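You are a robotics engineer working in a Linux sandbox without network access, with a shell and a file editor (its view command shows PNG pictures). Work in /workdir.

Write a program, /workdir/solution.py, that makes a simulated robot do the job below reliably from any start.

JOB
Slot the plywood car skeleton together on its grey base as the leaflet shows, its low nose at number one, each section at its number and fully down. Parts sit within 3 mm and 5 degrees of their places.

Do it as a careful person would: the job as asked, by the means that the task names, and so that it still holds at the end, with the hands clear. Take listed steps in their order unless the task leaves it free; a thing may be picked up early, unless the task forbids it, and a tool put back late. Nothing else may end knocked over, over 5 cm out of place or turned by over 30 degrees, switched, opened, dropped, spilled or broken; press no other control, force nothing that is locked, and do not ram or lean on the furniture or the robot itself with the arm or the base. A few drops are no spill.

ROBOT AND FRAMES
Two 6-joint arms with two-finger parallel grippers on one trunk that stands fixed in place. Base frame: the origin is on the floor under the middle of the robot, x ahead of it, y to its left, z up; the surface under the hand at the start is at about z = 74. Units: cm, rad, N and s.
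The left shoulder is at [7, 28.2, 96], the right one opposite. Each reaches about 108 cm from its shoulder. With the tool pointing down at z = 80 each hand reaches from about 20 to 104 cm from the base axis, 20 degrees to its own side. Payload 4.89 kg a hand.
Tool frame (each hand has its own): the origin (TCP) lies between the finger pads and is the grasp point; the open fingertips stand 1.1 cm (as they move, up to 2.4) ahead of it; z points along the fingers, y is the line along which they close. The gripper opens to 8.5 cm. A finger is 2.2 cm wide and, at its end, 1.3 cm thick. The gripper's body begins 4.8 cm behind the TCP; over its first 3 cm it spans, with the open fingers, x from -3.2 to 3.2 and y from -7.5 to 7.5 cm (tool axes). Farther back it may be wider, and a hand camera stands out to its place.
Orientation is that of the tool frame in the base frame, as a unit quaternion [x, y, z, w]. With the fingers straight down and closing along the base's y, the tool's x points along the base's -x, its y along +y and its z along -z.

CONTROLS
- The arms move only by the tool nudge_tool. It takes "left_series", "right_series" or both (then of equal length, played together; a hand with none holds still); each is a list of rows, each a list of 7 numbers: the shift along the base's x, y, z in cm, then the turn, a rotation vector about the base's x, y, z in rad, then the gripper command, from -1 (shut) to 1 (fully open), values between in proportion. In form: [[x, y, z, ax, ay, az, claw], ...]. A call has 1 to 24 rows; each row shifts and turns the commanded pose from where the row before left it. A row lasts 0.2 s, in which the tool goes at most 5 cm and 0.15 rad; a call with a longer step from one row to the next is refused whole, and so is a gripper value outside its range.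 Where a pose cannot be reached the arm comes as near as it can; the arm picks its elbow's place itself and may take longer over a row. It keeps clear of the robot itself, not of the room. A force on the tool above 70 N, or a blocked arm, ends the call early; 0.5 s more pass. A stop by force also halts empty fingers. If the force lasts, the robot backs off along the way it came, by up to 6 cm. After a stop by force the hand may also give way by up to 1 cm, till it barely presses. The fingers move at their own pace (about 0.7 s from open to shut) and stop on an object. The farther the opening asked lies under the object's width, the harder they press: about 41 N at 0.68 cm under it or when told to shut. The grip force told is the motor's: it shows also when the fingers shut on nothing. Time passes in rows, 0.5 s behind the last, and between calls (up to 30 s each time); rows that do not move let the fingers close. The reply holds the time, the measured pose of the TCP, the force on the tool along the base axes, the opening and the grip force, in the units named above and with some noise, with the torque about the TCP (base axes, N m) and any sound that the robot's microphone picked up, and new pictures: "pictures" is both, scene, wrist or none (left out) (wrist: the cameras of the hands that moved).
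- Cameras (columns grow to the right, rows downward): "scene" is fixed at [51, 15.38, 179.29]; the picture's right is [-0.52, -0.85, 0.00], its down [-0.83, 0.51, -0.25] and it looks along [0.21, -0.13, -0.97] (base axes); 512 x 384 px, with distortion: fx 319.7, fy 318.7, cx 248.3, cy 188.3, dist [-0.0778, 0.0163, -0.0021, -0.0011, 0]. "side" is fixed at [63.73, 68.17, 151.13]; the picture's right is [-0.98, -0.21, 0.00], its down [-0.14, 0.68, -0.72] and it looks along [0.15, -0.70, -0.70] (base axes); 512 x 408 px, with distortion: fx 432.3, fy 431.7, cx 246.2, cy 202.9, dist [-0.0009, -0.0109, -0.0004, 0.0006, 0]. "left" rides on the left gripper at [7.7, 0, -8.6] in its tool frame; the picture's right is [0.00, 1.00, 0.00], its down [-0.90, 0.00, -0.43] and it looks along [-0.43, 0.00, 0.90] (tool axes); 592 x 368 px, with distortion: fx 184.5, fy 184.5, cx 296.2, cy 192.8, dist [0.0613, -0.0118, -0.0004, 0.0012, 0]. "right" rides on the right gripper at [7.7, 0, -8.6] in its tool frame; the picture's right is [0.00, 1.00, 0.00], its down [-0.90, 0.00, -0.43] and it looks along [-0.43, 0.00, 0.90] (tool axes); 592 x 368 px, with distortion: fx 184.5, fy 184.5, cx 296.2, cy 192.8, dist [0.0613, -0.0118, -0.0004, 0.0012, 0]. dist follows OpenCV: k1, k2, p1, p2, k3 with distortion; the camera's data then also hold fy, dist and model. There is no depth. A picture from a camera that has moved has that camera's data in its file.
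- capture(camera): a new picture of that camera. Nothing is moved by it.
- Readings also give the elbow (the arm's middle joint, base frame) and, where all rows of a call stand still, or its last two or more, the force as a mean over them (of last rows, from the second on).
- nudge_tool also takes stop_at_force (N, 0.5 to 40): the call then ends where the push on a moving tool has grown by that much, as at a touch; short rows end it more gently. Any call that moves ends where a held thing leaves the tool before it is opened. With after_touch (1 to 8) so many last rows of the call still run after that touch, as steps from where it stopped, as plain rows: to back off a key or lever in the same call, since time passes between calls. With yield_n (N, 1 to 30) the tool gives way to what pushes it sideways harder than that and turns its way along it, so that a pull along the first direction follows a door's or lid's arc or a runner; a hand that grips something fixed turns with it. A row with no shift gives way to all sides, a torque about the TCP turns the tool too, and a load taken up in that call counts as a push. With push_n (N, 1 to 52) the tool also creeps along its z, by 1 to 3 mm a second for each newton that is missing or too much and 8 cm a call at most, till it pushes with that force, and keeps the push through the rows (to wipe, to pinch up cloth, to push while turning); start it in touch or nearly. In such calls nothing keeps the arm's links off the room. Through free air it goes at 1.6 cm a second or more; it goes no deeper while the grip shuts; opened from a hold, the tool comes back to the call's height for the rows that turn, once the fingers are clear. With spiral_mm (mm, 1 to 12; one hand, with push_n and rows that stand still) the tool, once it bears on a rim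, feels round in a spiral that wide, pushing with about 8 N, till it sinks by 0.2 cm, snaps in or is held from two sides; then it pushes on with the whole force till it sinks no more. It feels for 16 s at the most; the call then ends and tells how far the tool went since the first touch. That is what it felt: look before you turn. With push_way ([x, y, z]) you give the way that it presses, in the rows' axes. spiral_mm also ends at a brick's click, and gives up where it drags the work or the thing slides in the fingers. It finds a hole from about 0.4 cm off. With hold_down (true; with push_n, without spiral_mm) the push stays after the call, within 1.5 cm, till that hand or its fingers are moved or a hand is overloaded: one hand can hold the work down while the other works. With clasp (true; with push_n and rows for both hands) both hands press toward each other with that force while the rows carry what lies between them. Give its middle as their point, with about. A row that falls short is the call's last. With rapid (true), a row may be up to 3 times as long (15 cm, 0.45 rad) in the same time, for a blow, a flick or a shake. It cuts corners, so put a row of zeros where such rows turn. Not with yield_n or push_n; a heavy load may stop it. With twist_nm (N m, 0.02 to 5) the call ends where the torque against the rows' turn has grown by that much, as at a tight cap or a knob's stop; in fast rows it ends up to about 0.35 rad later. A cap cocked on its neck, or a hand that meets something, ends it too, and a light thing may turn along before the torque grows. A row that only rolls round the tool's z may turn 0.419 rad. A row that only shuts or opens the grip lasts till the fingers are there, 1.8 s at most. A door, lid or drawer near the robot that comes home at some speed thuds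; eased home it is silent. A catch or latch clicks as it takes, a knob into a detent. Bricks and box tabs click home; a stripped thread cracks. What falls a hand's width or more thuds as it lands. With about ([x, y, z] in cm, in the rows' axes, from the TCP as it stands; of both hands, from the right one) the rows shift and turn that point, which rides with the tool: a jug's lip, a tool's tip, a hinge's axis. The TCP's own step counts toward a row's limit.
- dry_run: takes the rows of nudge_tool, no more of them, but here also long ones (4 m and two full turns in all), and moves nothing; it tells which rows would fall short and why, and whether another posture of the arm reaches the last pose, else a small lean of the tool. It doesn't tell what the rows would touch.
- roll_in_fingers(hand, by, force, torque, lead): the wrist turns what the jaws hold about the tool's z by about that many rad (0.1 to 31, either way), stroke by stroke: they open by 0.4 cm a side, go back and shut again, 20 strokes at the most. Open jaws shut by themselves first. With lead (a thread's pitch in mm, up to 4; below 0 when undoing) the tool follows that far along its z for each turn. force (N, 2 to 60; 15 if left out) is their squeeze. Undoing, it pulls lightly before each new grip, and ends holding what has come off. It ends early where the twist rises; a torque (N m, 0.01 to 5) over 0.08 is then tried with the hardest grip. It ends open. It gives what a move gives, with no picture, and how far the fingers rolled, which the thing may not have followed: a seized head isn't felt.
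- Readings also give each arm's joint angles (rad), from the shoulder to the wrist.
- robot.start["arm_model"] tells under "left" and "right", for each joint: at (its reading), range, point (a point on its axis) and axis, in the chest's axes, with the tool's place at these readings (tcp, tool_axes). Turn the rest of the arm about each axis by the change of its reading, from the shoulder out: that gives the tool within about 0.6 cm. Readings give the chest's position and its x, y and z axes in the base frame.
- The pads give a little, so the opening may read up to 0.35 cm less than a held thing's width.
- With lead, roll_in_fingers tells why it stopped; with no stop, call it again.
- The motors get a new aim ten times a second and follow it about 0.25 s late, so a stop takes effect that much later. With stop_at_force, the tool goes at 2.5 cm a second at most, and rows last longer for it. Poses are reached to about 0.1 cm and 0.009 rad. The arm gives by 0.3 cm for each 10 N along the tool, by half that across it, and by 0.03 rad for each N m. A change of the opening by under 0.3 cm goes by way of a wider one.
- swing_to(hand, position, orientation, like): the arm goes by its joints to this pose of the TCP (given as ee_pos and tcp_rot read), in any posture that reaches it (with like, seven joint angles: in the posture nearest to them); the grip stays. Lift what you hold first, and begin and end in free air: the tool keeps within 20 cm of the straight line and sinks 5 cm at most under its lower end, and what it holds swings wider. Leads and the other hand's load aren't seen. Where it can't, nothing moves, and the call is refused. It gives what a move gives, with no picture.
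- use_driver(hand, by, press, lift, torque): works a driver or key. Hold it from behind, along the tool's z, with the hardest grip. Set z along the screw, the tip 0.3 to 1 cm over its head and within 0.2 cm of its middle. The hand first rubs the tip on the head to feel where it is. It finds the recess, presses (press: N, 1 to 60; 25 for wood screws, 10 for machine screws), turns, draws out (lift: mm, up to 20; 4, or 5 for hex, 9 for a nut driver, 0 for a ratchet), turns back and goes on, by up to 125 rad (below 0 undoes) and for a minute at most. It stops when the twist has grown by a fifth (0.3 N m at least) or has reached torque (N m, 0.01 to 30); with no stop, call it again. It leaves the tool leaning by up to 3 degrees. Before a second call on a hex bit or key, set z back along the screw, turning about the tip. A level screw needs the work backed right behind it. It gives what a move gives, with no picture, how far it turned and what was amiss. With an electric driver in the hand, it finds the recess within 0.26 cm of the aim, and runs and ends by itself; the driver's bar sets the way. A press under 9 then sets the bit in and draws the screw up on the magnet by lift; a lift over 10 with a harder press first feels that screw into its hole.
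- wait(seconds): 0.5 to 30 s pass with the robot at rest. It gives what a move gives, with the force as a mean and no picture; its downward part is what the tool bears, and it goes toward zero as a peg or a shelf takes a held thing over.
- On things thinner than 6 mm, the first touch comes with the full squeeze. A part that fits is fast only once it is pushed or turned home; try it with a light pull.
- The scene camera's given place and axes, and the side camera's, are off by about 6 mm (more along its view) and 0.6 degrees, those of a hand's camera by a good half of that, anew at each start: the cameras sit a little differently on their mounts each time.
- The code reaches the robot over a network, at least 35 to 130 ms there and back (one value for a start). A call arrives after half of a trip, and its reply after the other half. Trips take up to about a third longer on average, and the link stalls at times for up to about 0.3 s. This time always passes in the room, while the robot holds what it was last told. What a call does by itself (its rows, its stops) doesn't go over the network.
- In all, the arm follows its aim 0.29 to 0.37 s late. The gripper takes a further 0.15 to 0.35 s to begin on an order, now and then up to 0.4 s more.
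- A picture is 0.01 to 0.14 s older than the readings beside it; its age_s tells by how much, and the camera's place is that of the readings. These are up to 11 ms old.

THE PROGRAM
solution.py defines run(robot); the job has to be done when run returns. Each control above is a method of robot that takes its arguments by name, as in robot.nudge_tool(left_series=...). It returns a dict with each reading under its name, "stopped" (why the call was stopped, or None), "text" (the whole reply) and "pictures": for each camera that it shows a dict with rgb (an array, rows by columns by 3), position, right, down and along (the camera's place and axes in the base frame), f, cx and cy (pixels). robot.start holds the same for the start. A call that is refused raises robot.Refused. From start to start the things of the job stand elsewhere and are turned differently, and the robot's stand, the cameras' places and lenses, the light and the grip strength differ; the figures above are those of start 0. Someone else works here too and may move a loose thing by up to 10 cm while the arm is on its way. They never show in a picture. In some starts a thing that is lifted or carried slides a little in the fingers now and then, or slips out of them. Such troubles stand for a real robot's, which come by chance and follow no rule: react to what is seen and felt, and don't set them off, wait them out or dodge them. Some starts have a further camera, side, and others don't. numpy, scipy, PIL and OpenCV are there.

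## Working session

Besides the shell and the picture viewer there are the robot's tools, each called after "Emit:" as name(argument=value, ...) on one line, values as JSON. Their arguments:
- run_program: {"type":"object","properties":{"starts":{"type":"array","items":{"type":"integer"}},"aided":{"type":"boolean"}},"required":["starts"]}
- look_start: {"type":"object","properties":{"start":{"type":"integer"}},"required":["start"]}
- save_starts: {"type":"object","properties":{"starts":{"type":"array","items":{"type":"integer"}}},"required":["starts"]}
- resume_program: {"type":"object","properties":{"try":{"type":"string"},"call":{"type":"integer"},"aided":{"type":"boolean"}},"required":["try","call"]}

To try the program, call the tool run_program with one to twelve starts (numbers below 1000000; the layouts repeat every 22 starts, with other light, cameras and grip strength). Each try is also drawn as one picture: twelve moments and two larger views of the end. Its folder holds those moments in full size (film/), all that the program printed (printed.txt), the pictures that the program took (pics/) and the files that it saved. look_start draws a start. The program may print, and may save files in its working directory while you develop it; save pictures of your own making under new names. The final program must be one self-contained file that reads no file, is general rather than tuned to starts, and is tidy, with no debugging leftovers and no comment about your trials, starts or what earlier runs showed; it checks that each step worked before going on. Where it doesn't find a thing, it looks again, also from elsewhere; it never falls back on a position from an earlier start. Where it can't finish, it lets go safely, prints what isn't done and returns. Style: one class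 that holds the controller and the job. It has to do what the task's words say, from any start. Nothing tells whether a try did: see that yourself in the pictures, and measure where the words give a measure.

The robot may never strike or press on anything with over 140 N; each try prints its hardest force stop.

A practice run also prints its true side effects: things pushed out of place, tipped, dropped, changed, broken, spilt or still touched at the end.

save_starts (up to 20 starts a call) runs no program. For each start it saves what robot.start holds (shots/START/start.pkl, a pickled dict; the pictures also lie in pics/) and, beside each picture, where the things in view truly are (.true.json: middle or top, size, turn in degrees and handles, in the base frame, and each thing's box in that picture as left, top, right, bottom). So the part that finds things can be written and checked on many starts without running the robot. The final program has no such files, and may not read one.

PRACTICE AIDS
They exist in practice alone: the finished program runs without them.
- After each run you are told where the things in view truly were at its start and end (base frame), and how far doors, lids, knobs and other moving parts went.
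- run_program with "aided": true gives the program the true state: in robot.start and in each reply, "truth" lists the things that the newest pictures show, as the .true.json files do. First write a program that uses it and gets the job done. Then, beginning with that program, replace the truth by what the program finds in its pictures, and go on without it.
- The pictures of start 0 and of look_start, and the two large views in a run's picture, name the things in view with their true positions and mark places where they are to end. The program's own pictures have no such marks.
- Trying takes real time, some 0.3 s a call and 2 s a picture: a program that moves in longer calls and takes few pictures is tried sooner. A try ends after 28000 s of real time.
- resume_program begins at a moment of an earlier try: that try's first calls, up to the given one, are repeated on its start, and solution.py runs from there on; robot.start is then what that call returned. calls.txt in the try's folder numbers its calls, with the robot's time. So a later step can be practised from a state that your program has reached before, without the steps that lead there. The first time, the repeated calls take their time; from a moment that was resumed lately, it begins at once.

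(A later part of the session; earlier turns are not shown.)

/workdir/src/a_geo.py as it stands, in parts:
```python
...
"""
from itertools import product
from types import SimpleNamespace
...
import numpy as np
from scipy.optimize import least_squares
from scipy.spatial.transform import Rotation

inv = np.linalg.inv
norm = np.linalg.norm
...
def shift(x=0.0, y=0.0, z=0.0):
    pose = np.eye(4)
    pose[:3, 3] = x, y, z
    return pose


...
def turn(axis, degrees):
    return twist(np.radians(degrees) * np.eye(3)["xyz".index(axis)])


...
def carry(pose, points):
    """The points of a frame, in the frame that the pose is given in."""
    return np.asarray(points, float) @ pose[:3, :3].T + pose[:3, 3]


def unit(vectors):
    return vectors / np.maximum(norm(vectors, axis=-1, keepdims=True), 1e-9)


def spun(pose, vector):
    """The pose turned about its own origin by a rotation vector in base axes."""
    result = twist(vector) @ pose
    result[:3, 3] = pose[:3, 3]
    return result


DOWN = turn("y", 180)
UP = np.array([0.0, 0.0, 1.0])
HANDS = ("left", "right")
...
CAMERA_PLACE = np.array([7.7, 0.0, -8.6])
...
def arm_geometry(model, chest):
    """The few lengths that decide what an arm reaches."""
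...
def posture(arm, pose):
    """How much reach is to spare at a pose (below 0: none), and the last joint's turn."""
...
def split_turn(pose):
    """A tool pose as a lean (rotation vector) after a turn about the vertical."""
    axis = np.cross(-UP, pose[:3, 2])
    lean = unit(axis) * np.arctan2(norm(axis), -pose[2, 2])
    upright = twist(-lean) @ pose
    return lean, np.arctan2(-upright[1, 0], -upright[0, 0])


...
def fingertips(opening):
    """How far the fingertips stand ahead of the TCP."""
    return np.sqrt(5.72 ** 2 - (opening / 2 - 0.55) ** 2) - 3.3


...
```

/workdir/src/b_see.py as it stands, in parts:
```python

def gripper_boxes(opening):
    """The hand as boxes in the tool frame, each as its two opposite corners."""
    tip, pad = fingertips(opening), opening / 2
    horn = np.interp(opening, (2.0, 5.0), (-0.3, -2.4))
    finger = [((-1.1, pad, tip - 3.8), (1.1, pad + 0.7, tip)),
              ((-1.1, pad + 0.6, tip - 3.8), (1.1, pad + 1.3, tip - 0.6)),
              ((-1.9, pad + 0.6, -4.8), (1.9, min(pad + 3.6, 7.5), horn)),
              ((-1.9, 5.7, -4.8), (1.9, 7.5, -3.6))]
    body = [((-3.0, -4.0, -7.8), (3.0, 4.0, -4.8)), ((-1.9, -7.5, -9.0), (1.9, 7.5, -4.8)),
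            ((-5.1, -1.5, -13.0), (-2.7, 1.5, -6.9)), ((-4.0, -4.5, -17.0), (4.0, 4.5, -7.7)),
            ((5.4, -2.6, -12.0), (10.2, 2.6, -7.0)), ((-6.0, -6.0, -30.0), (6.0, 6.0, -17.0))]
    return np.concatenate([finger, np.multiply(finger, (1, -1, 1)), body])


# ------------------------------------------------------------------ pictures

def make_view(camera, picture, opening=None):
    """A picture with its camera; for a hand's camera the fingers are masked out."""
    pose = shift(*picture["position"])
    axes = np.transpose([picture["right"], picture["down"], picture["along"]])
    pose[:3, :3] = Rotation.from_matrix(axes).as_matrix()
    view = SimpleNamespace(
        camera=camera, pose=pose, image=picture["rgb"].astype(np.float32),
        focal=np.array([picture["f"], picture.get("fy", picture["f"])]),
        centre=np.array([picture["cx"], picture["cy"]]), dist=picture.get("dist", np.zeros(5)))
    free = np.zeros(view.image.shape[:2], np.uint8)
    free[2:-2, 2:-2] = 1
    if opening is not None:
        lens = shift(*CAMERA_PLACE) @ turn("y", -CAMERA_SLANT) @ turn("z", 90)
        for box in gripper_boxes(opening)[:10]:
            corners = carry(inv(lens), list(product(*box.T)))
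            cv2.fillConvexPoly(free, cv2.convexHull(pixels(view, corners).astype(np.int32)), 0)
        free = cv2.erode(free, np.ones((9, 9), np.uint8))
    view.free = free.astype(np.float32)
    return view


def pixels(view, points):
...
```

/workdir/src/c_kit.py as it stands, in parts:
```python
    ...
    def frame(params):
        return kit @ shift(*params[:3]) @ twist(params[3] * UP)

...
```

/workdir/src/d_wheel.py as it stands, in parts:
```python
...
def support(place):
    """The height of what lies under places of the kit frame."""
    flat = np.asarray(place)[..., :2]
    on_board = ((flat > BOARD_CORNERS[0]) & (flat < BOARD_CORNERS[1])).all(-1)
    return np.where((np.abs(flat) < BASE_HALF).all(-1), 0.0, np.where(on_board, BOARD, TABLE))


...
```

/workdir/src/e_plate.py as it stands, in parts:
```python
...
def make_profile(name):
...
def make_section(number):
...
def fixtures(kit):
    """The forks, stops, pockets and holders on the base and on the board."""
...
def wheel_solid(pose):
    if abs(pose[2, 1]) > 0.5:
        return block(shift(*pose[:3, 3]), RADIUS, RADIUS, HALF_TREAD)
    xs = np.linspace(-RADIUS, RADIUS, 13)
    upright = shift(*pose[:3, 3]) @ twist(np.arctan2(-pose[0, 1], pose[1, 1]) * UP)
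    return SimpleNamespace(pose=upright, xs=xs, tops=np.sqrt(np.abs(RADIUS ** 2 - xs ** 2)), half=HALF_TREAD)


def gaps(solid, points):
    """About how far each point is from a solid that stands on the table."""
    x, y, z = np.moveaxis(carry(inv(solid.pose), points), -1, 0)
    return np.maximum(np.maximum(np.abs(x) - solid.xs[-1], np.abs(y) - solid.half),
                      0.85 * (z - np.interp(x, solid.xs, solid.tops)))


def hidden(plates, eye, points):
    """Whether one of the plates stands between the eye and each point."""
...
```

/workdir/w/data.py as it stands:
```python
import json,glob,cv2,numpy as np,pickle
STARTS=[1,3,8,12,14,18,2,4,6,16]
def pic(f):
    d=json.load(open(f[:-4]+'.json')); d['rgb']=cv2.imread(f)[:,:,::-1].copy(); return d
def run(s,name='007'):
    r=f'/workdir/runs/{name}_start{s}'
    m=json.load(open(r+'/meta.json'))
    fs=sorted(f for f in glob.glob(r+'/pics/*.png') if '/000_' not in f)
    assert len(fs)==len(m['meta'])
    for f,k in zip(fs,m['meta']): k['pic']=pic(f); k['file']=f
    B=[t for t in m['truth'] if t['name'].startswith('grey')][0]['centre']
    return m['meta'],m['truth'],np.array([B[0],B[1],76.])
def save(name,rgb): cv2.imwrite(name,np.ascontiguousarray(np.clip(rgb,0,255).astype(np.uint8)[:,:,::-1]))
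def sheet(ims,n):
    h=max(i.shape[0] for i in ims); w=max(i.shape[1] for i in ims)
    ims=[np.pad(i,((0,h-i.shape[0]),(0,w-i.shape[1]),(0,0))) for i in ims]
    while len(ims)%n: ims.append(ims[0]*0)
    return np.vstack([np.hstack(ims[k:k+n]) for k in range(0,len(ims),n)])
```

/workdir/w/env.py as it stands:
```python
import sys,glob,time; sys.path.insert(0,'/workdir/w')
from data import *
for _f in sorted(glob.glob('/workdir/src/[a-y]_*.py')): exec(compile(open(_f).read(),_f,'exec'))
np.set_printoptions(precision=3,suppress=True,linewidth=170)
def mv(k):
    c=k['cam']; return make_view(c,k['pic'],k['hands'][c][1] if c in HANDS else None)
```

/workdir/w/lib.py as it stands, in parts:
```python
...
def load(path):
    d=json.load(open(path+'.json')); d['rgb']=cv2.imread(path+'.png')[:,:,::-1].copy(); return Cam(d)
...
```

```bash
cd /workdir && python3 - <<'E'
s=open('src/b_see.py').read()
a=s.index('def gripper_boxes'); b=s.index('# ------------------------------------------------------------------ pictures')
s=s[:a]+'''def gripper_boxes(opening):
    """The hand as boxes in the tool frame, each as two opposite corners; the first ten are the fingers."""
    tip, pad = fingertips(opening), opening / 2
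    knuckle = np.interp(opening, (2.0, 5.0), (-0.3, -2.2))
    finger = [((-1.1, pad, tip - 3.8), (1.1, pad + 0.7, tip)),
              ((-1.1, pad + 0.7, tip - 3.8), (1.1, pad + 1.3, tip - 0.6)),
              ((-1.5, pad + 0.7, -4.8), (1.5, pad + 3.65, knuckle)),
              ((-2.0, pad + 0.7, -4.8), (2.0, pad + 3.65, knuckle - 1.5)),
              ((-2.0, 5.7, -7.7), (2.0, 7.5, -3.6))]
    body = [((-2.0, -5.7, -7.7), (2.0, 5.7, -4.8)), ((-5.0, -1.5, -13.0), (-2.7, 1.5, -7.2)),
            ((-4.2, -4.5, -17.0), (4.2, 4.5, -7.7)), ((5.4, -2.6, -12.0), (10.2, 2.6, -7.0)),
            ((-5.5, -5.5, -29.0), (5.5, 5.5, -17.0))]
    return np.concatenate([finger, np.multiply(finger, (1, -1, 1)), body])


@lru_cache
def gripper_points(opening):
    """Points that outline the hand, and the extra room that each should have."""
    points, room = [], []
    for index, box in enumerate(gripper_boxes(opening)):
        spacing, sides, extra = (0.45, 2, 0.0) if index < 10 else (1.6, 1, 0.5)
        grid = np.array(list(product(*(np.linspace(a, b, int(abs(b - a) / spacing) + 2) for a, b in box.T))))
        points.append(grid[np.isclose(grid[:, None], box).any(1).sum(1) >= sides])
        room += [extra] * len(points[-1])
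    return np.concatenate(points), np.array(room)


def within_reach(arm, pose, margin):
    """The pose, with the wrist leaned toward the shoulder as far as the reach demands."""
    axis = unit(np.cross(pose[:3, 3] - arm.shoulder, UP))
    for angle in np.arange(0, 0.9, 0.01):
        if posture(arm, spun(pose, angle * axis))[0] >= margin:
            return spun(pose, angle * axis)
    return pose


'''+s[b:]
open('src/b_see.py','w').write(s)
s=open('src/a_geo.py').read()
s=s.replace("from itertools import product","from functools import lru_cache\nfrom itertools import product").replace("from scipy.optimize import least_squares\n","")
open('src/a_geo.py','w').write(s)
E
cat > src/f_plan.py <<'E'


# ------------------------------------------------------------ choosing grips

PLY_GAPE, WHEEL_GAPE, WHEEL_RELEASE = 1.1, 7.2, 6.3


def clearance(kit, solids, pose, opening):
    """The least gap between the hand at a pose and the table or the solids on it."""
    points, room = gripper_points(opening)
    points = carry(pose, points)
    low = points[:, 2] < kit[2, 3] + 14
    points, room = points[low], room[low]
    if not low.any():
        return 2.0
    local = carry(inv(kit), points)
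    least = np.min(local[:, 2] - support(local) + 0.25 - room)
    for solid in solids:
        if norm(solid.pose[:2, 3] - pose[:2, 3]) < solid.xs[-1] + 25:
            least = min(least, np.min(gaps(solid, points) - room))
    return least


def reach_cost(arm, pose):
    spare = min(posture(arm, pose)[0], posture(arm, shift(z=2) @ pose)[0])
    return np.inf if spare < 0.1 else 1.5 * max(0.0, 3.0 - spare)


def room_cost(gap, wanted):
    return np.inf if gap < 0.08 else 6 * max(0.0, 1 - gap / wanted) ** 2


def cheapest(options, further_cost):
    """The option of least cost among (cost, option) pairs, when a further cost is added to each."""
    best = np.inf, None
    for cost, option in sorted(options, key=lambda pair: pair[0]):
        if cost >= best[0]:
            break
        best = min(best, (cost + further_cost(option), option), key=lambda pair: pair[0])
    return best


def plate_grips(plate):
    """Ways to pinch a standing plate from above: their costs and the tool's poses in its frame."""
    places = (0, -1.5, 1.5, -4.5, 4.5) if plate.colour is not None else np.arange(-14.7, 14.8, 4.2)
    for x, lean, flip, depth in product(places, range(-60, 61, 10), (0, 180), (2.2, 1.6, 1.0)):
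        tip = shift(x, 0, np.interp(x, plate.xs, plate.tops) - depth)
        yield (0.25 * abs(x) + abs(lean) / 25 + (2.2 - depth) ** 2,
               tip @ turn("y", lean) @ turn("z", flip) @ DOWN @ shift(z=-fingertips(2 * HALF_PLY)))


def plan_plate(arms, kit, solids, plate, goals):
    """The best hand, grip and goal for bringing a standing plate to its place, or None."""
    options = []
    for (cost, grip), hand in product(plate_grips(plate), HANDS):
        for slant in (0, 1.5, 3):
            toward = np.sign(carry(inv(plate.pose), arms[hand].shoulder)[1])
            pick = spun(plate.pose @ grip, -toward * np.radians(slant) * plate.pose[:3, 0])
            picking = cost + 3 * slant + reach_cost(arms[hand], pick)
            if picking < np.inf:
                options += [(picking + reach_cost(arms[hand], goal @ grip),
                             SimpleNamespace(hand=hand, grip=grip, pick=pick, goal=goal)) for goal in goals]

    def crowding(plan):
        placed = SimpleNamespace(**{**vars(plate), "pose": plan.goal})
        return sum(room_cost(clearance(kit, solids + [own], pose, PLY_GAPE), 0.35)
                   for own, pose in ((plate, plan.pick), (placed, plan.goal @ plan.grip)))

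    return cheapest(options, crowding)[1]


def wheel_grips(lying):
    """Ways to take a wheel across its tread: their costs and the tool's poses in its frame."""
    for flip in (90, -90):
        straight = turn("z", flip) @ DOWN
        if lying:
            for pitch, side in product((40, 50, 60, 70), (1, -1)):
                leaning = turn("x", side * pitch) @ straight
                corners = carry(leaning, [(x, 0, fingertips(2 * RADIUS)) for x in (1.1, -1.1)])
                lowest = corners[np.argmax(side * corners[:, 1])]
                yield 1 + pitch / 40, shift(*(0.5 * side * AXLE - lowest)) @ leaning
        else:
            for pitch, back in product(range(-40, 41, 10), (0.4, 1.1)):
                yield abs(pitch) / 25 + back, turn("x", pitch) @ straight @ shift(z=-back)


def wheel_approach(arm, kit, solids, plates, wheel, grip, gape):
    """The cost of the best way to bring a grip onto a wheel at rest, and the wheel's frame for it."""
    lying = abs(wheel[2, 1]) > 0.5
    rolls = [(0, roll) for roll in range(0, 360, 20)] if lying else [(abs(r) / 12, r) for r in (0, -10, 10, -20, 20)]
    frames = [(cost, wheel @ turn("y", roll)) for cost, roll in rolls]

    def crowding(frame):
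        pose = frame @ grip
        blind = hidden(plates, carry(pose, CAMERA_PLACE) + 6 * UP, wheel[:3, 3])
        return blind + room_cost(min(clearance(kit, solids, pose, width) for width in (gape, 2 * RADIUS)), 0.7)

    return cheapest([(cost + reach_cost(arm, frame @ grip), frame) for cost, frame in frames], crowding)


def plan_wheel(arms, kit, solids, plates, wheel, seat):
    """The cost of the best way to bring a wheel to a seat, and that way."""
    def complete(plan):
        arm = arms[plan.hand]
        picking, plan.frame = wheel_approach(arm, kit, solids, plates, wheel, plan.grip, WHEEL_GAPE)
        if plan.frame is None:
            return np.inf
        placing, plan.goal = min((wheel_approach(arm, kit, solids, plates, seat @ turn("z", flip), plan.grip, WHEEL_RELEASE)
                                  for flip in (0, 180)), key=lambda pair: pair[0])
        return picking + placing

    return cheapest([(cost, SimpleNamespace(hand=hand, grip=grip))
                     for (cost, grip), hand in product(wheel_grips(abs(wheel[2, 1]) > 0.5), HANDS)], complete)
E
cd w && cat > t_plan.py <<'E'
from env import *
def world(s):
    st=pickle.load(open(f'/workdir/shots/{s}/start.pkl','rb'))
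    T={}
    for f in glob.glob(f'/workdir/shots/{s}/pics/*.true.json'):
        for t in json.load(open(f))['things']: T[(t['name'],tuple(t['centre']))]=t
    T=list(T.values())
    B=[t for t in T if t['name'].startswith('grey')][0]['centre']; K=shift(B[0],B[1],76)
    arms={h:arm_geometry(st['arm_model'][h],np.array(st['chest position'])) for h in HANDS}
    W=[shift(*t['centre'])@turn('z',t['yaw'])@(turn('x',90) if t['size'][1]==1.4 and t['foot_top_z'][1]-t['foot_top_z'][0]<2 else np.eye(4)) for t in T if 'wheel' in t['name']]
    return K,arms,W
def desc(arm,P):
    l,y=split_turn(P); return f'lean {np.degrees(l[:2]).round(0)} yaw {np.degrees(y):.0f} spare {posture(arm,P)[0]:.1f}'
if __name__=='__main__':
  seen=set()
  for s in map(int,sys.argv[2:]):
    K,arms,W=world(s); print('start',s,K[:2,3],len(W))
    secs=[make_section(n) for n in range(1,8)]
    for n,h in zip((7,1,6,2,4,5,3),SECTION_HOLDERS): secs[n-1].pose=K@shift(*h,BOARD)@LENGTHWISE
    pros=[make_profile('p'),make_profile('q')]
    for p,x in zip(pros,PROFILE_HOLDERS): p.pose=K@shift(x,0,BOARD)@LENGTHWISE
    F=fixtures(K); plates=pros+secs
    def go(p,goals):
        sol=F+[q for q in plates if q is not p]+[wheel_solid(w) for w in W]
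        if 'p' in sys.argv[1]:
            t=time.time(); pl=plan_plate(arms,K,sol,p,goals)
            if pl is None: print('  ',p.name,'NO PLAN')
            else:
                tip=carry(pl.grip,[0,0,fingertips(.4)])
                print('  ',p.name,pl.hand,f'x {tip[0]:.1f} depth {np.interp(tip[0],p.xs,p.tops)-tip[2]:.1f}',desc(arms[pl.hand],pl.pick),f'gap {clearance(K,sol,pl.pick,PLY_GAPE):.2f} |',desc(arms[pl.hand],pl.goal@pl.grip),f'gap {clearance(K,sol,pl.goal@pl.grip,PLY_GAPE):.2f}',f'{time.time()-t:.1f}s')
        p.pose=goals[0]
    for p,x in zip(pros,(4,-2)): go(p,[K@shift(x)@LENGTHWISE])
    seats=[K@shift(x,y,RADIUS)@LENGTHWISE for x,y in POCKETS]
    if 'w' in sys.argv[1]:
      for it in range(8):
        at=[next((i for i,w in enumerate(W) if norm(w[:3,3]-z[:3,3])<.3),None) for z in seats]
        if None not in at or len(W)<4 and at.count(None)==4-len(W): break
        t=time.time()
        for k,z in enumerate(seats):
            if at[k] is not None: continue
            opts=[]
            for i,w in enumerate(W):
                if i in at[:2] or (i in at and k>=2): continue
                c,pl=plan_wheel(arms,K,F+plates+[wheel_solid(x) for x in W if x is not w],plates,w,z)
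                opts.append((c+4*(i in at),i,pl))
            c,i,pl=min(opts,key=lambda o:o[0],default=(np.inf,0,0))
            if c<np.inf: break
        else: print('   NO WHEEL PLAN',[carry(inv(K),w[:3,3]) for i,w in enumerate(W) if i not in at]); break
        sol=F+plates+[wheel_solid(x) for x in W if x is not W[i]]
        print('   wheel',carry(inv(K),W[i][:3,3]).round(1),'->',k,pl.hand,f'c {c:.1f}',desc(arms[pl.hand],pl.frame@pl.grip),f'gap {clearance(K,sol,pl.frame@pl.grip,WHEEL_GAPE):.2f} |',desc(arms[pl.hand],pl.goal@pl.grip),f'gap {clearance(K,sol,pl.goal@pl.grip,WHEEL_RELEASE):.2f}',f'{time.time()-t:.1f}s')
        W[i]=z
    W=seats
    for p,y in zip(secs,STATIONS): go(p,[K@shift(1,y,1.2)@turn('z',f) for f in (0,180)])
E
python3 t_plan.py p 0 1 3 4
```

```text
start 0 [72.   0.5] 4
   p left x 2.1 depth 2.2 lean [-10.   0.] yaw 90 spare 3.3 gap 1.10 | lean [-10.   0.] yaw 90 spare 13.1 gap 5.20 0.9s
   q left x 2.1 depth 2.2 lean [-50.   0.] yaw 90 spare 3.9 gap 5.42 | lean [-50.   0.] yaw 90 spare 13.8 gap 1.60 0.8s
   section 1 left x 0.0 depth 2.2 lean [ 0. -0.] yaw 90 spare 27.5 gap 0.30 | lean [ 0. -0.] yaw -0 spare 19.0 gap 0.80 0.8s
   section 2 left x 0.0 depth 2.2 lean [ 0. -0.] yaw 90 spare 18.0 gap 0.30 | lean [ 0. -0.] yaw -0 spare 17.0 gap 0.80 0.7s
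   section 3 left x 0.0 depth 2.2 lean [ 0. -0.] yaw 90 spare 3.6 gap 0.30 | lean [ 0. -0.] yaw -0 spare 14.5 gap 0.80 0.6s
   section 4 left x 0.0 depth 2.2 lean [ 0. -0.] yaw 90 spare 12.7 gap 0.69 | lean [ 0. -0.] yaw -0 spare 12.1 gap 1.30 0.7s
   section 5 left x 0.0 depth 1.6 lean [ 0. -0.] yaw 90 spare 8.0 gap 6.03 | lean [ 0. -0.] yaw -0 spare 9.8 gap 0.69 0.7s
   section 6 left x 0.0 depth 1.6 lean [ 0. -0.] yaw 90 spare 22.0 gap 5.00 | lean [ 0. -0.] yaw -0 spare 7.6 gap 0.26 0.8s
   section 7 left x 4.5 depth 2.2 lean [-50.   0.] yaw 90 spare 16.7 gap 2.66 | lean [ -0. -50.] yaw 180 spare 12.0 gap 0.27 3.0s
start 1 [77.  -4.5] 4
   p right x -2.1 depth 2.2 lean [30. -0.] yaw 90 spare 3.1 gap 1.10 | lean [30. -0.] yaw 90 spare 13.6 gap 5.35 0.9s
   q right x -2.1 depth 1.6 lean [60. -0.] yaw -90 spare 0.2 gap 5.88 | lean [60. -0.] yaw -90 spare 8.0 gap 0.57 0.8s
   section 1 left x 0.0 depth 2.2 lean [ 0. -0.] yaw 90 spare 21.4 gap 0.30 | lean [ 0. -0.] yaw -0 spare 12.3 gap 0.80 0.8s
   section 2 left x 0.0 depth 2.2 lean [ 0. -0.] yaw 90 spare 12.1 gap 0.30 | lean [ 0. -0.] yaw -0 spare 10.3 gap 0.80 0.8s
   section 3 left x 4.5 depth 2.2 lean [-30.  -1.] yaw 90 spare 0.5 gap 0.27 | lean [ -0. -30.] yaw 180 spare 8.2 gap 0.34 0.6s
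   section 4 left x 0.0 depth 2.2 lean [ 0. -0.] yaw 90 spare 6.8 gap 0.69 | lean [ 0. -0.] yaw -0 spare 5.3 gap 1.30 0.7s
   section 5 left x 0.0 depth 1.6 lean [-10.   0.] yaw 90 spare 3.1 gap 5.86 | lean [ -0. -10.] yaw 180 spare 6.9 gap 0.43 0.7s
   section 6 left x 0.0 depth 1.0 lean [10. -0.] yaw 90 spare 14.8 gap 5.00 | lean [  0. -10.] yaw -0 spare 4.3 gap 0.52 1.2s
   section 7 left x 4.5 depth 2.2 lean [-50.   0.] yaw 90 spare 15.5 gap 2.66 | lean [ -0. -50.] yaw 180 spare 12.2 gap 0.27 2.3s
start 3 [72.  -9.5] 4
   p right x -2.1 depth 2.2 lean [ 0. -0.] yaw 90 spare 4.7 gap 1.10 | lean [ 0. -0.] yaw 90 spare 14.6 gap 5.81 0.8s
   q right x -2.1 depth 2.2 lean [30. -0.] yaw 90 spare 3.7 gap 5.85 | lean [30. -0.] yaw 90 spare 22.7 gap 1.60 0.9s
   section 1 left x 0.0 depth 2.2 lean [ 0. -0.] yaw 90 spare 24.8 gap 0.30 | lean [ 0. -0.] yaw -0 spare 14.5 gap 0.80 1.0s
   section 2 left x 0.0 depth 2.2 lean [ 0. -0.] yaw 90 spare 15.7 gap 0.30 | lean [ 0. -0.] yaw -0 spare 12.1 gap 0.80 0.8s
   section 3 left x 0.0 depth 2.2 lean [-10.   0.] yaw 90 spare 2.8 gap 0.30 | lean [ 0. 10.] yaw -0 spare 5.1 gap 0.36 0.7s
   section 4 left x 0.0 depth 2.2 lean [ 0. -0.] yaw 90 spare 10.5 gap 0.69 | lean [ 0. -0.] yaw -0 spare 6.5 gap 1.30 0.7s
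   section 5 left x 0.0 depth 1.6 lean [ 0. -0.] yaw 90 spare 5.9 gap 6.03 | lean [ 0. -0.] yaw -0 spare 3.8 gap 0.69 0.8s
   section 6 left x 0.0 depth 1.0 lean [10. -0.] yaw 90 spare 17.8 gap 5.00 | lean [  0. -10.] yaw -0 spare 4.8 gap 0.52 1.3s
   section 7 left x 4.5 depth 2.2 lean [-50.   0.] yaw 90 spare 15.0 gap 2.66 | lean [ -0. -50.] yaw 180 spare 13.9 gap 0.27 2.6s
start 4 [72.  10.5] 4
   p left x 2.1 depth 2.2 lean [ 0. -0.] yaw 90 spare 5.1 gap 1.10 | lean [ 0. -0.] yaw 90 spare 15.1 gap 5.37 0.8s
   q left x 2.1 depth 2.2 lean [-30.   0.] yaw 90 spare 3.9 gap 5.65 | lean [-30.   0.] yaw 90 spare 22.7 gap 1.60 0.8s
   section 1 left x 0.0 depth 2.2 lean [ 0. -0.] yaw 90 spare 28.0 gap 0.30 | lean [ 0. -0.] yaw -0 spare 22.3 gap 0.80 0.6s
   section 2 left x 0.0 depth 2.2 lean [ 0. -0.] yaw 90 spare 19.0 gap 0.30 | lean [ 0. -0.] yaw -0 spare 20.9 gap 0.80 0.7s
   section 3 left x 0.0 depth 2.2 lean [ 0. -0.] yaw 90 spare 4.5 gap 0.30 | lean [ 0. -0.] yaw -0 spare 18.8 gap 0.80 0.6s
   section 4 left x 0.0 depth 2.2 lean [ 0. -0.] yaw 90 spare 13.6 gap 0.69 | lean [ 0. -0.] yaw -0 spare 16.8 gap 1.30 0.7s
   section 5 left x 0.0 depth 1.6 lean [ 0. -0.] yaw 90 spare 8.9 gap 6.03 | lean [ 0. -0.] yaw -0 spare 14.9 gap 0.69 0.7s
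   section 6 left x 0.0 depth 1.6 lean [ 0. -0.] yaw 90 spare 23.1 gap 5.00 | lean [ 0. -0.] yaw -0 spare 13.1 gap 0.26 0.7s
   section 7 left x 4.5 depth 2.2 lean [-50.   0.] yaw 90 spare 18.7 gap 2.66 | lean [ -0. -50.] yaw 180 spare 7.9 gap 0.27 2.2s
```

```bash
cd /workdir/w && (python3 t_plan.py w 0 1 2 3 4 5 6 7 8 9 > a.txt &  python3 t_plan.py w 10 11 12 13 14 15 16 17 18 19 > b.txt; wait); cat a.txt b.txt | sed 's/lean //g; s/spare/s/g; s/  */ /g'
```

```text
start 0 [72. 0.5] 4
 wheel [ -6.5 -23.9 1.5] -> 0 left c 1.0 [-0. -0.] yaw -41 s 4.1 gap 0.51 | [-0. -0.] yaw -0 s 12.8 gap 0.70 3.4s
 wheel [ 21.9 -26.5 1.5] -> 1 right c 2.2 [-11. -17.] yaw 147 s 9.1 gap 0.94 | [ 0. 20.] yaw -0 s 3.4 gap 0.67 2.4s
 wheel [ 19.1 -35.7 0.7] -> 2 right c 0.5 [-0. -0.] yaw -4 s 7.2 gap 1.61 | [-0. -0.] yaw -0 s 11.9 gap 0.70 1.0s
 wheel [ 3.5 -36.3 -1.3] -> 3 right c 2.9 [-50. 2.] yaw 88 s 14.4 gap 0.75 | [ -0. -40.] yaw 0 s 19.5 gap 1.05 0.9s
start 1 [77. -4.5] 4
 wheel [ 17.7 -36.7 0.7] -> 0 right c 4.7 [0. 0.] yaw 118 s 3.8 gap 1.53 | [0. 0.] yaw 180 s 0.4 gap 0.70 5.9s
 wheel [ 2.6 -36.2 0.7] -> 1 right c 3.7 [4. 9.] yaw -24 s 14.7 gap 2.33 | [10. 10.] yaw 1 s 6.3 gap 0.85 3.8s
 wheel [ 3.2 -22.5 1.5] -> 2 right c 0.5 [ 0. -0.] yaw 71 s 16.9 gap 0.98 | [-0. -0.] yaw -0 s 11.1 gap 0.70 0.4s
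 wheel [ 23.1 -28.8 1.5] -> 3 right c 1.3 [ -6. -19.] yaw -16 s 5.4 gap 1.50 | [ -0. -20.] yaw -0 s 27.4 gap 0.60 0.3s
start 2 [72. 0.5] 4
 wheel [-10.1 -36.4 0.7] -> 0 left c 1.3 [ -8. -18.] yaw 155 s 3.6 gap 1.50 | [ 0. 20.] yaw -0 s 4.1 gap 0.86 5.9s
 wheel [ -3.9 -36.1 0.7] -> 1 right c 2.0 [20. 3.] yaw -80 s 26.0 gap 2.16 | [ 0. 20.] yaw -0 s 3.5 gap 0.67 3.4s
 wheel [ 14.4 -35.7 0.7] -> 2 right c 0.5 [-0. -0.] yaw -0 s 11.9 gap 1.61 | [-0. -0.] yaw -0 s 11.9 gap 0.70 0.3s
 wheel [ 22.1 -24.7 1.5] -> 3 right c 1.3 [ 13. -15.] yaw 40 s 9.8 gap 1.36 | [ -0. -20.] yaw -0 s 25.3 gap 0.60 0.6s
start 3 [72. -9.5] 4
 wheel [ -7.6 -35.3 0.7] -> 0 right c 0.5 [0. 0.] yaw 114 s 22.2 gap 1.81 | [0. 0.] yaw 180 s 6.6 gap 0.70 1.2s
 wheel [ 6. -22.7 1.5] -> 1 right c 2.2 [17. 10.] yaw -61 s 16.0 gap 0.94 | [ 0. 20.] yaw -0 s 6.6 gap 0.67 2.1s
 wheel [ 22.3 -23.5 1.5] -> 2 right c 0.9 [-0. -0.] yaw -9 s 3.7 gap 0.65 | [0. 0.] yaw 180 s 9.1 gap 0.70 0.8s
 wheel [28.5 -1.8 0.7] -> 3 right c 3.3 [ -7. -31.] yaw -33 s 3.1 gap 1.29 | [ -0. -30.] yaw -0 s 17.3 gap 1.05 0.5s
start 4 [72. 10.5] 4
 wheel [ 0.9 -22.9 1.5] -> 0 left c 0.9 [0. 0.] yaw 103 s 6.3 gap 0.65 | [-0. -0.] yaw -0 s 16.1 gap 0.70 2.4s
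 wheel [ 1.7 -35.3 0.7] -> 1 right c 2.6 [-0. -0.] yaw -66 s 22.8 gap 2.51 | [10. 0.] yaw 180 s 4.3 gap 0.60 4.3s
 wheel [ 23.5 -29.1 1.5] -> 2 right c 1.3 [-15. -13.] yaw -49 s 3.4 gap 1.15 | [ -0. -20.] yaw -0 s 10.6 gap 0.86 1.0s
 wheel [ 16.7 -27.7 1.5] -> 3 right c 1.3 [ 14. -14.] yaw 45 s 13.4 gap 0.86 | [ -0. -20.] yaw -0 s 25.5 gap 0.60 0.5s
start 5 [72. 0.5] 4
 wheel [ -7.9 -35.6 0.7] -> 0 right c 2.6 [-0. 0.] yaw -151 s 16.5 gap 1.61 | [0. 0.] yaw 180 s 1.8 gap 0.70 5.8s
 wheel [ 16. -29.5 1.5] -> 1 right c 2.9 [-13. -15.] yaw 140 s 14.9 gap 0.43 | [ 0. 20.] yaw -0 s 3.4 gap 0.67 3.7s
 wheel [ 11.8 -36.4 0.7] -> 2 right c 0.5 [-0. -0.] yaw -27 s 14.6 gap 1.81 | [0. 0.] yaw 180 s 11.9 gap 0.70 1.0s
 wheel [ 22.7 -27.8 1.5] -> 3 right c 3.6 [20. 3.] yaw 99 s 2.2 gap 1.07 | [ -0. -20.] yaw -0 s 25.2 gap 1.01 1.3s
start 6 [72. 5.5] 4
 wheel [ -7.6 -23.5 1.5] -> 0 left c 1.1 [0. 0.] yaw 106 s 8.7 gap 1.24 | [-0. -0.] yaw -0 s 14.5 gap 0.70 3.7s
 wheel [ 16. -24.7 1.5] -> 1 right c 3.5 [ -4. -20.] yaw -12 s 14.6 gap 1.21 | [ 0. 20.] yaw 180 s 1.8 gap 0.60 3.6s
 wheel [ 22.4 -27.4 1.5] -> 2 right c 1.5 [ 3. -9.] yaw 19 s 6.2 gap 1.09 | [ -0. -10.] yaw -0 s 11.7 gap 1.05 1.4s
 wheel [ 3.1 -35.6 -1.3] -> 3 left c 2.9 [-50. -2.] yaw 92 s 4.3 gap 0.58 | [ -0. -40.] yaw 0 s 25.2 gap 1.05 0.9s
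start 7 [72. -4.5] 4
 wheel [ 7.1 -35.8 0.7] -> 0 right c 0.5 [ 0. -0.] yaw 30 s 19.6 gap 1.81 | [0. 0.] yaw 180 s 4.7 gap 0.70 1.1s
 wheel [ -4.1 -34.8 0.7] -> 1 right c 2.0 [ 9. 18.] yaw -28 s 22.4 gap 0.73 | [ 0. 20.] yaw -0 s 5.1 gap 0.67 3.1s
 wheel [ -1.6 -26.2 1.5] -> 2 right c 1.1 [-0. 0.] yaw -121 s 27.3 gap 1.24 | [0. 0.] yaw 180 s 11.5 gap 0.70 0.4s
 wheel [ 30.2 -24.9 0.7] -> 3 right c 1.3 [ 0. -20.] yaw 1 s 3.5 gap 1.50 | [ -0. -20.] yaw -0 s 22.8 gap 0.60 0.1s
start 8 [72. -4.5] 4
 wheel [-12. -28.1 0.7] -> 0 right c 0.5 [ 0. -0.] yaw 12 s 18.5 gap 1.81 | [0. 0.] yaw 180 s 4.7 gap 0.70 2.1s
 wheel [ 7.3 -29.2 1.5] -> 1 right c 2.0 [20. -1.] yaw -94 s 20.0 gap 1.20 | [ 0. 20.] yaw -0 s 5.1 gap 0.67 2.6s
 wheel [ 30.3 -20.3 -1.3] -> 2 right c 2.9 [ 20. -46.] yaw -156 s 4.4 gap 0.75 | [ -0. -40.] yaw 0 s 25.0 gap 1.05 1.9s
 wheel [18.1 5.7 1.5] -> 3 left c 4.1 [ 18. -21.] yaw 174 s 2.8 gap 0.74 | [ -0. -20.] yaw 180 s 15.3 gap 0.67 1.7s
start 9 [72. 0.5] 4
 wheel [ -9.4 -23.9 1.5] -> 0 left c 1.1 [ 0. -0.] yaw 64 s 6.0 gap 1.24 | [-0. -0.] yaw -0 s 12.7 gap 0.70 4.3s
 wheel [ 8.9 -36.9 0.7] -> 1 right c 2.0 [-15. 14.] yaw 47 s 10.5 gap 2.16 | [ 0. 20.] yaw -0 s 3.5 gap 0.67 3.6s
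 wheel [ 6.2 -23.5 1.5] -> 2 right c 1.1 [ 0. -0.] yaw 88 s 17.9 gap 1.24 | [-0. -0.] yaw -0 s 11.9 gap 0.70 0.6s
 wheel [ 25.5 -17.9 0.7] -> 3 right c 1.8 [ 6. -29.] yaw 12 s 8.9 gap 0.61 | [ -0. -30.] yaw -0 s 22.6 gap 0.80 0.2s
start 10 [72. 0.5] 4
 wheel [ 19.8 -21. 1.5] -> 0 right c 3.3 [ 0. -0.] yaw 14 s 4.0 gap 1.24 | [-0. -0.] yaw -0 s 1.8 gap 0.70 5.7s
 wheel [ 29.8 -19.8 0.7] -> 1 right c 3.2 [ 0. -22.] yaw 153 s 2.8 gap 1.43 | [ 0. 20.] yaw -0 s 3.4 gap 0.67 5.0s
 wheel [ -0.3 -23.2 1.5] -> 2 right c 3.8 [14. -3.] yaw 33 s 26.8 gap 0.36 | [ -0. -10.] yaw -0 s 15.2 gap 1.05 4.1s
 wheel [ 11.9 -16.4 1.5] -> 3 right c 5.0 [15. 16.] yaw -15 s 4.8 gap 0.28 | [ -0. -20.] yaw 180 s 4.2 gap 0.67 1.4s
start 11 [72. -9.5] 4
 wheel [ -5.3 -21.5 1.5] -> 0 right c 0.6 [0. 0.] yaw 102 s 25.6 gap 0.65 | [0. 0.] yaw 180 s 6.6 gap 0.70 1.5s
 wheel [ 7.2 -26. 1.5] -> 1 right c 2.0 [ 7. 19.] yaw -19 s 10.2 gap 1.02 | [ 0. 20.] yaw -0 s 6.5 gap 0.67 3.0s
 wheel [ 22.1 -24.1 1.5] -> 2 right c 1.1 [0. 0.] yaw 93 s 3.9 gap 1.24 | [0. 0.] yaw 180 s 9.1 gap 0.70 1.4s
 wheel [24.1 -8.2 1.5] -> 3 right c 2.4 [-14. -17.] yaw -12 s 4.1 gap 0.55 | [ -0. -20.] yaw -0 s 20.7 gap 0.60 0.9s
start 12 [72. 0.5] 4
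 wheel [ 20.3 -36.1 0.7] -> 0 right c 2.6 [0. 0.] yaw 91 s 6.0 gap 1.81 | [0. 0.] yaw 180 s 1.8 gap 0.70 5.0s
 wheel [ 21.9 -29.6 1.5] -> 1 right c 3.7 [-7. -7.] yaw 136 s 6.3 gap 2.33 | [10. 10.] yaw 1 s 9.6 gap 0.44 4.0s
 wheel [ -0.9 -35.8 0.7] -> 2 right c 0.5 [0. 0.] yaw 139 s 16.2 gap 1.81 | [0. 0.] yaw 180 s 12.0 gap 0.70 0.9s
 wheel [ 10.3 -15.3 1.5] -> 3 right c 8.7 [ 5. 22.] yaw 15 s 2.3 gap 0.09 | [ -0. -20.] yaw 180 s 4.2 gap 0.67 0.9s
start 13 [72. 0.5] 4
 wheel [ -2.8 -21.6 1.5] -> 0 left c 1.1 [ 0. -0.] yaw 74 s 3.2 gap 0.48 | [-0. -0.] yaw -0 s 12.8 gap 0.70 4.6s
 wheel [ 21.2 -35.1 0.7] -> 1 right c 2.0 [-16. -12.] yaw 128 s 9.4 gap 0.97 | [ 0. 20.] yaw -0 s 3.5 gap 0.67 3.0s
 wheel [ 12. -35.8 0.7] -> 2 right c 0.5 [-0. -0.] yaw -6 s 14.4 gap 1.47 | [0. 0.] yaw 180 s 11.9 gap 0.70 0.3s
 wheel [ 8.1 -29. 1.5] -> 3 right c 2.0 [ -7. -19.] yaw 158 s 8.2 gap 0.96 | [ -0. -20.] yaw 180 s 4.2 gap 0.67 1.3s
start 14 [72. -9.5] 4
 wheel [-12.2 -3.8 0.7] -> 0 left c 0.5 [ 0. -0.] yaw 2 s 15.5 gap 1.15 | [0. 0.] yaw 180 s 5.7 gap 0.70 1.8s
 wheel [ -1.8 -33.8 0.7] -> 1 right c 2.0 [-11. -16.] yaw 145 s 8.3 gap 1.36 | [ 0. 20.] yaw -0 s 6.6 gap 0.67 2.3s
 wheel [ 31. -22.6 0.7] -> 2 right c 2.8 [ 2. -20.] yaw 95 s 3.3 gap 1.07 | [0. 0.] yaw 180 s 9.1 gap 0.70 1.6s
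 wheel [ 30.6 -12.7 0.7] -> 3 right c 3.7 [ -3. -28.] yaw -54 s 4.2 gap 0.74 | [ -0. -20.] yaw -0 s 20.5 gap 1.01 0.7s
start 15 [72. -9.5] 4
 wheel [ -8.5 -36.4 0.7] -> 0 right c 0.5 [ 0. -0.] yaw 52 s 21.4 gap 1.81 | [0. 0.] yaw 180 s 6.6 gap 0.70 0.6s
 wheel [ 9.6 -28.8 1.5] -> 1 right c 2.0 [ 8. -18.] yaw -157 s 14.4 gap 1.33 | [ 0. 20.] yaw -0 s 6.5 gap 0.67 2.7s
 wheel [ 0.2 -35.4 0.7] -> 2 right c 0.5 [-0. -0.] yaw -40 s 26.5 gap 1.61 | [0. 0.] yaw 180 s 9.1 gap 0.70 0.2s
 wheel [ 26.4 -35.9 0.7] -> 3 right c 1.3 [-15. -14.] yaw -47 s 5.6 gap 1.50 | [ -0. -20.] yaw -0 s 20.7 gap 0.60 0.3s
start 16 [72. 0.5] 4
 wheel [ -4.5 -30. 1.5] -> 0 left c 1.3 [-17. -10.] yaw 119 s 6.1 gap 0.82 | [ 0. 20.] yaw -0 s 4.1 gap 0.86 4.8s
 wheel [ 15.6 -35.7 0.7] -> 1 right c 2.0 [ 16. -12.] yaw -127 s 16.3 gap 2.16 | [ 0. 20.] yaw -0 s 3.5 gap 0.67 4.7s
 wheel [ 4.1 -22.7 1.5] -> 2 right c 1.1 [0. 0.] yaw 123 s 19.7 gap 0.90 | [0. 0.] yaw 180 s 11.9 gap 0.70 1.2s
 wheel [ -2.6 -23. 1.5] -> 3 right c 2.2 [16. 11.] yaw -55 s 22.8 gap 0.94 | [ -0. -20.] yaw 180 s 4.2 gap 0.67 2.1s
start 17 [72. -4.5] 4
 wheel [ 0.4 -36.2 0.7] -> 0 right c 0.5 [ 0. -0.] yaw 90 s 26.4 gap 1.81 | [0. 0.] yaw 180 s 4.7 gap 0.70 1.0s
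 wheel [ 26.2 -25. 0.7] -> 1 right c 2.0 [ 9. -18.] yaw -154 s 7.4 gap 1.36 | [ 0. 20.] yaw -0 s 5.1 gap 0.67 1.8s
 wheel [ 17. -36.2 0.7] -> 2 right c 0.5 [-0. 0.] yaw -150 s 9.6 gap 1.81 | [0. 0.] yaw 180 s 11.5 gap 0.70 0.1s
 wheel [ 23.3 -34.5 0.7] -> 3 right c 1.3 [ 3. -20.] yaw 10 s 11.2 gap 0.70 | [ -0. -20.] yaw -0 s 22.9 gap 0.60 0.3s
start 18 [72. 5.5] 4
 wheel [ -5.8 -34.8 0.7] -> 0 left c 1.4 [-7. -7.] yaw -136 s 3.5 gap 0.77 | [-0. -0.] yaw -0 s 14.6 gap 0.70 3.6s
 wheel [ 12. -20.6 1.5] -> 1 right c 3.4 [-20. -2.] yaw -83 s 7.9 gap 0.80 | [ 0. 20.] yaw 180 s 1.8 gap 0.60 4.7s
 wheel [ 11.8 -14. 1.5] -> 2 right c 1.0 [ -1. -10.] yaw 174 s 6.3 gap 0.62 | [ -0. -10.] yaw 180 s 11.7 gap 0.96 0.4s
 wheel [25.5 4.1 0.7] -> 3 left c 1.3 [ -3. -20.] yaw -8 s 3.3 gap 0.70 | [ -0. -20.] yaw -0 s 22.3 gap 0.60 0.1s
start 19 [72. 0.5] 4
 wheel [ -7.8 -35.3 0.7] -> 0 left c 1.3 [-19. -6.] yaw 106 s 3.7 gap 1.11 | [ 0. 20.] yaw -0 s 4.1 gap 0.86 4.2s
 wheel [ 10.6 -34.8 0.7] -> 1 right c 2.0 [-18. -9.] yaw 116 s 18.3 gap 2.16 | [ 0. 20.] yaw -0 s 3.5 gap 0.67 3.1s
 wheel [ 0.7 -29.4 1.5] -> 2 right c 1.1 [-0. -0.] yaw -1 s 24.7 gap 1.24 | [-0. -0.] yaw -0 s 11.9 gap 0.70 0.3s
 wheel [ 29.1 -28.5 0.7] -> 3 right c 1.3 [ 1. -20.] yaw 4 s 4.4 gap 1.50 | [ -0. -20.] yaw -0 s 25.3 gap 0.60 0.1s
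```

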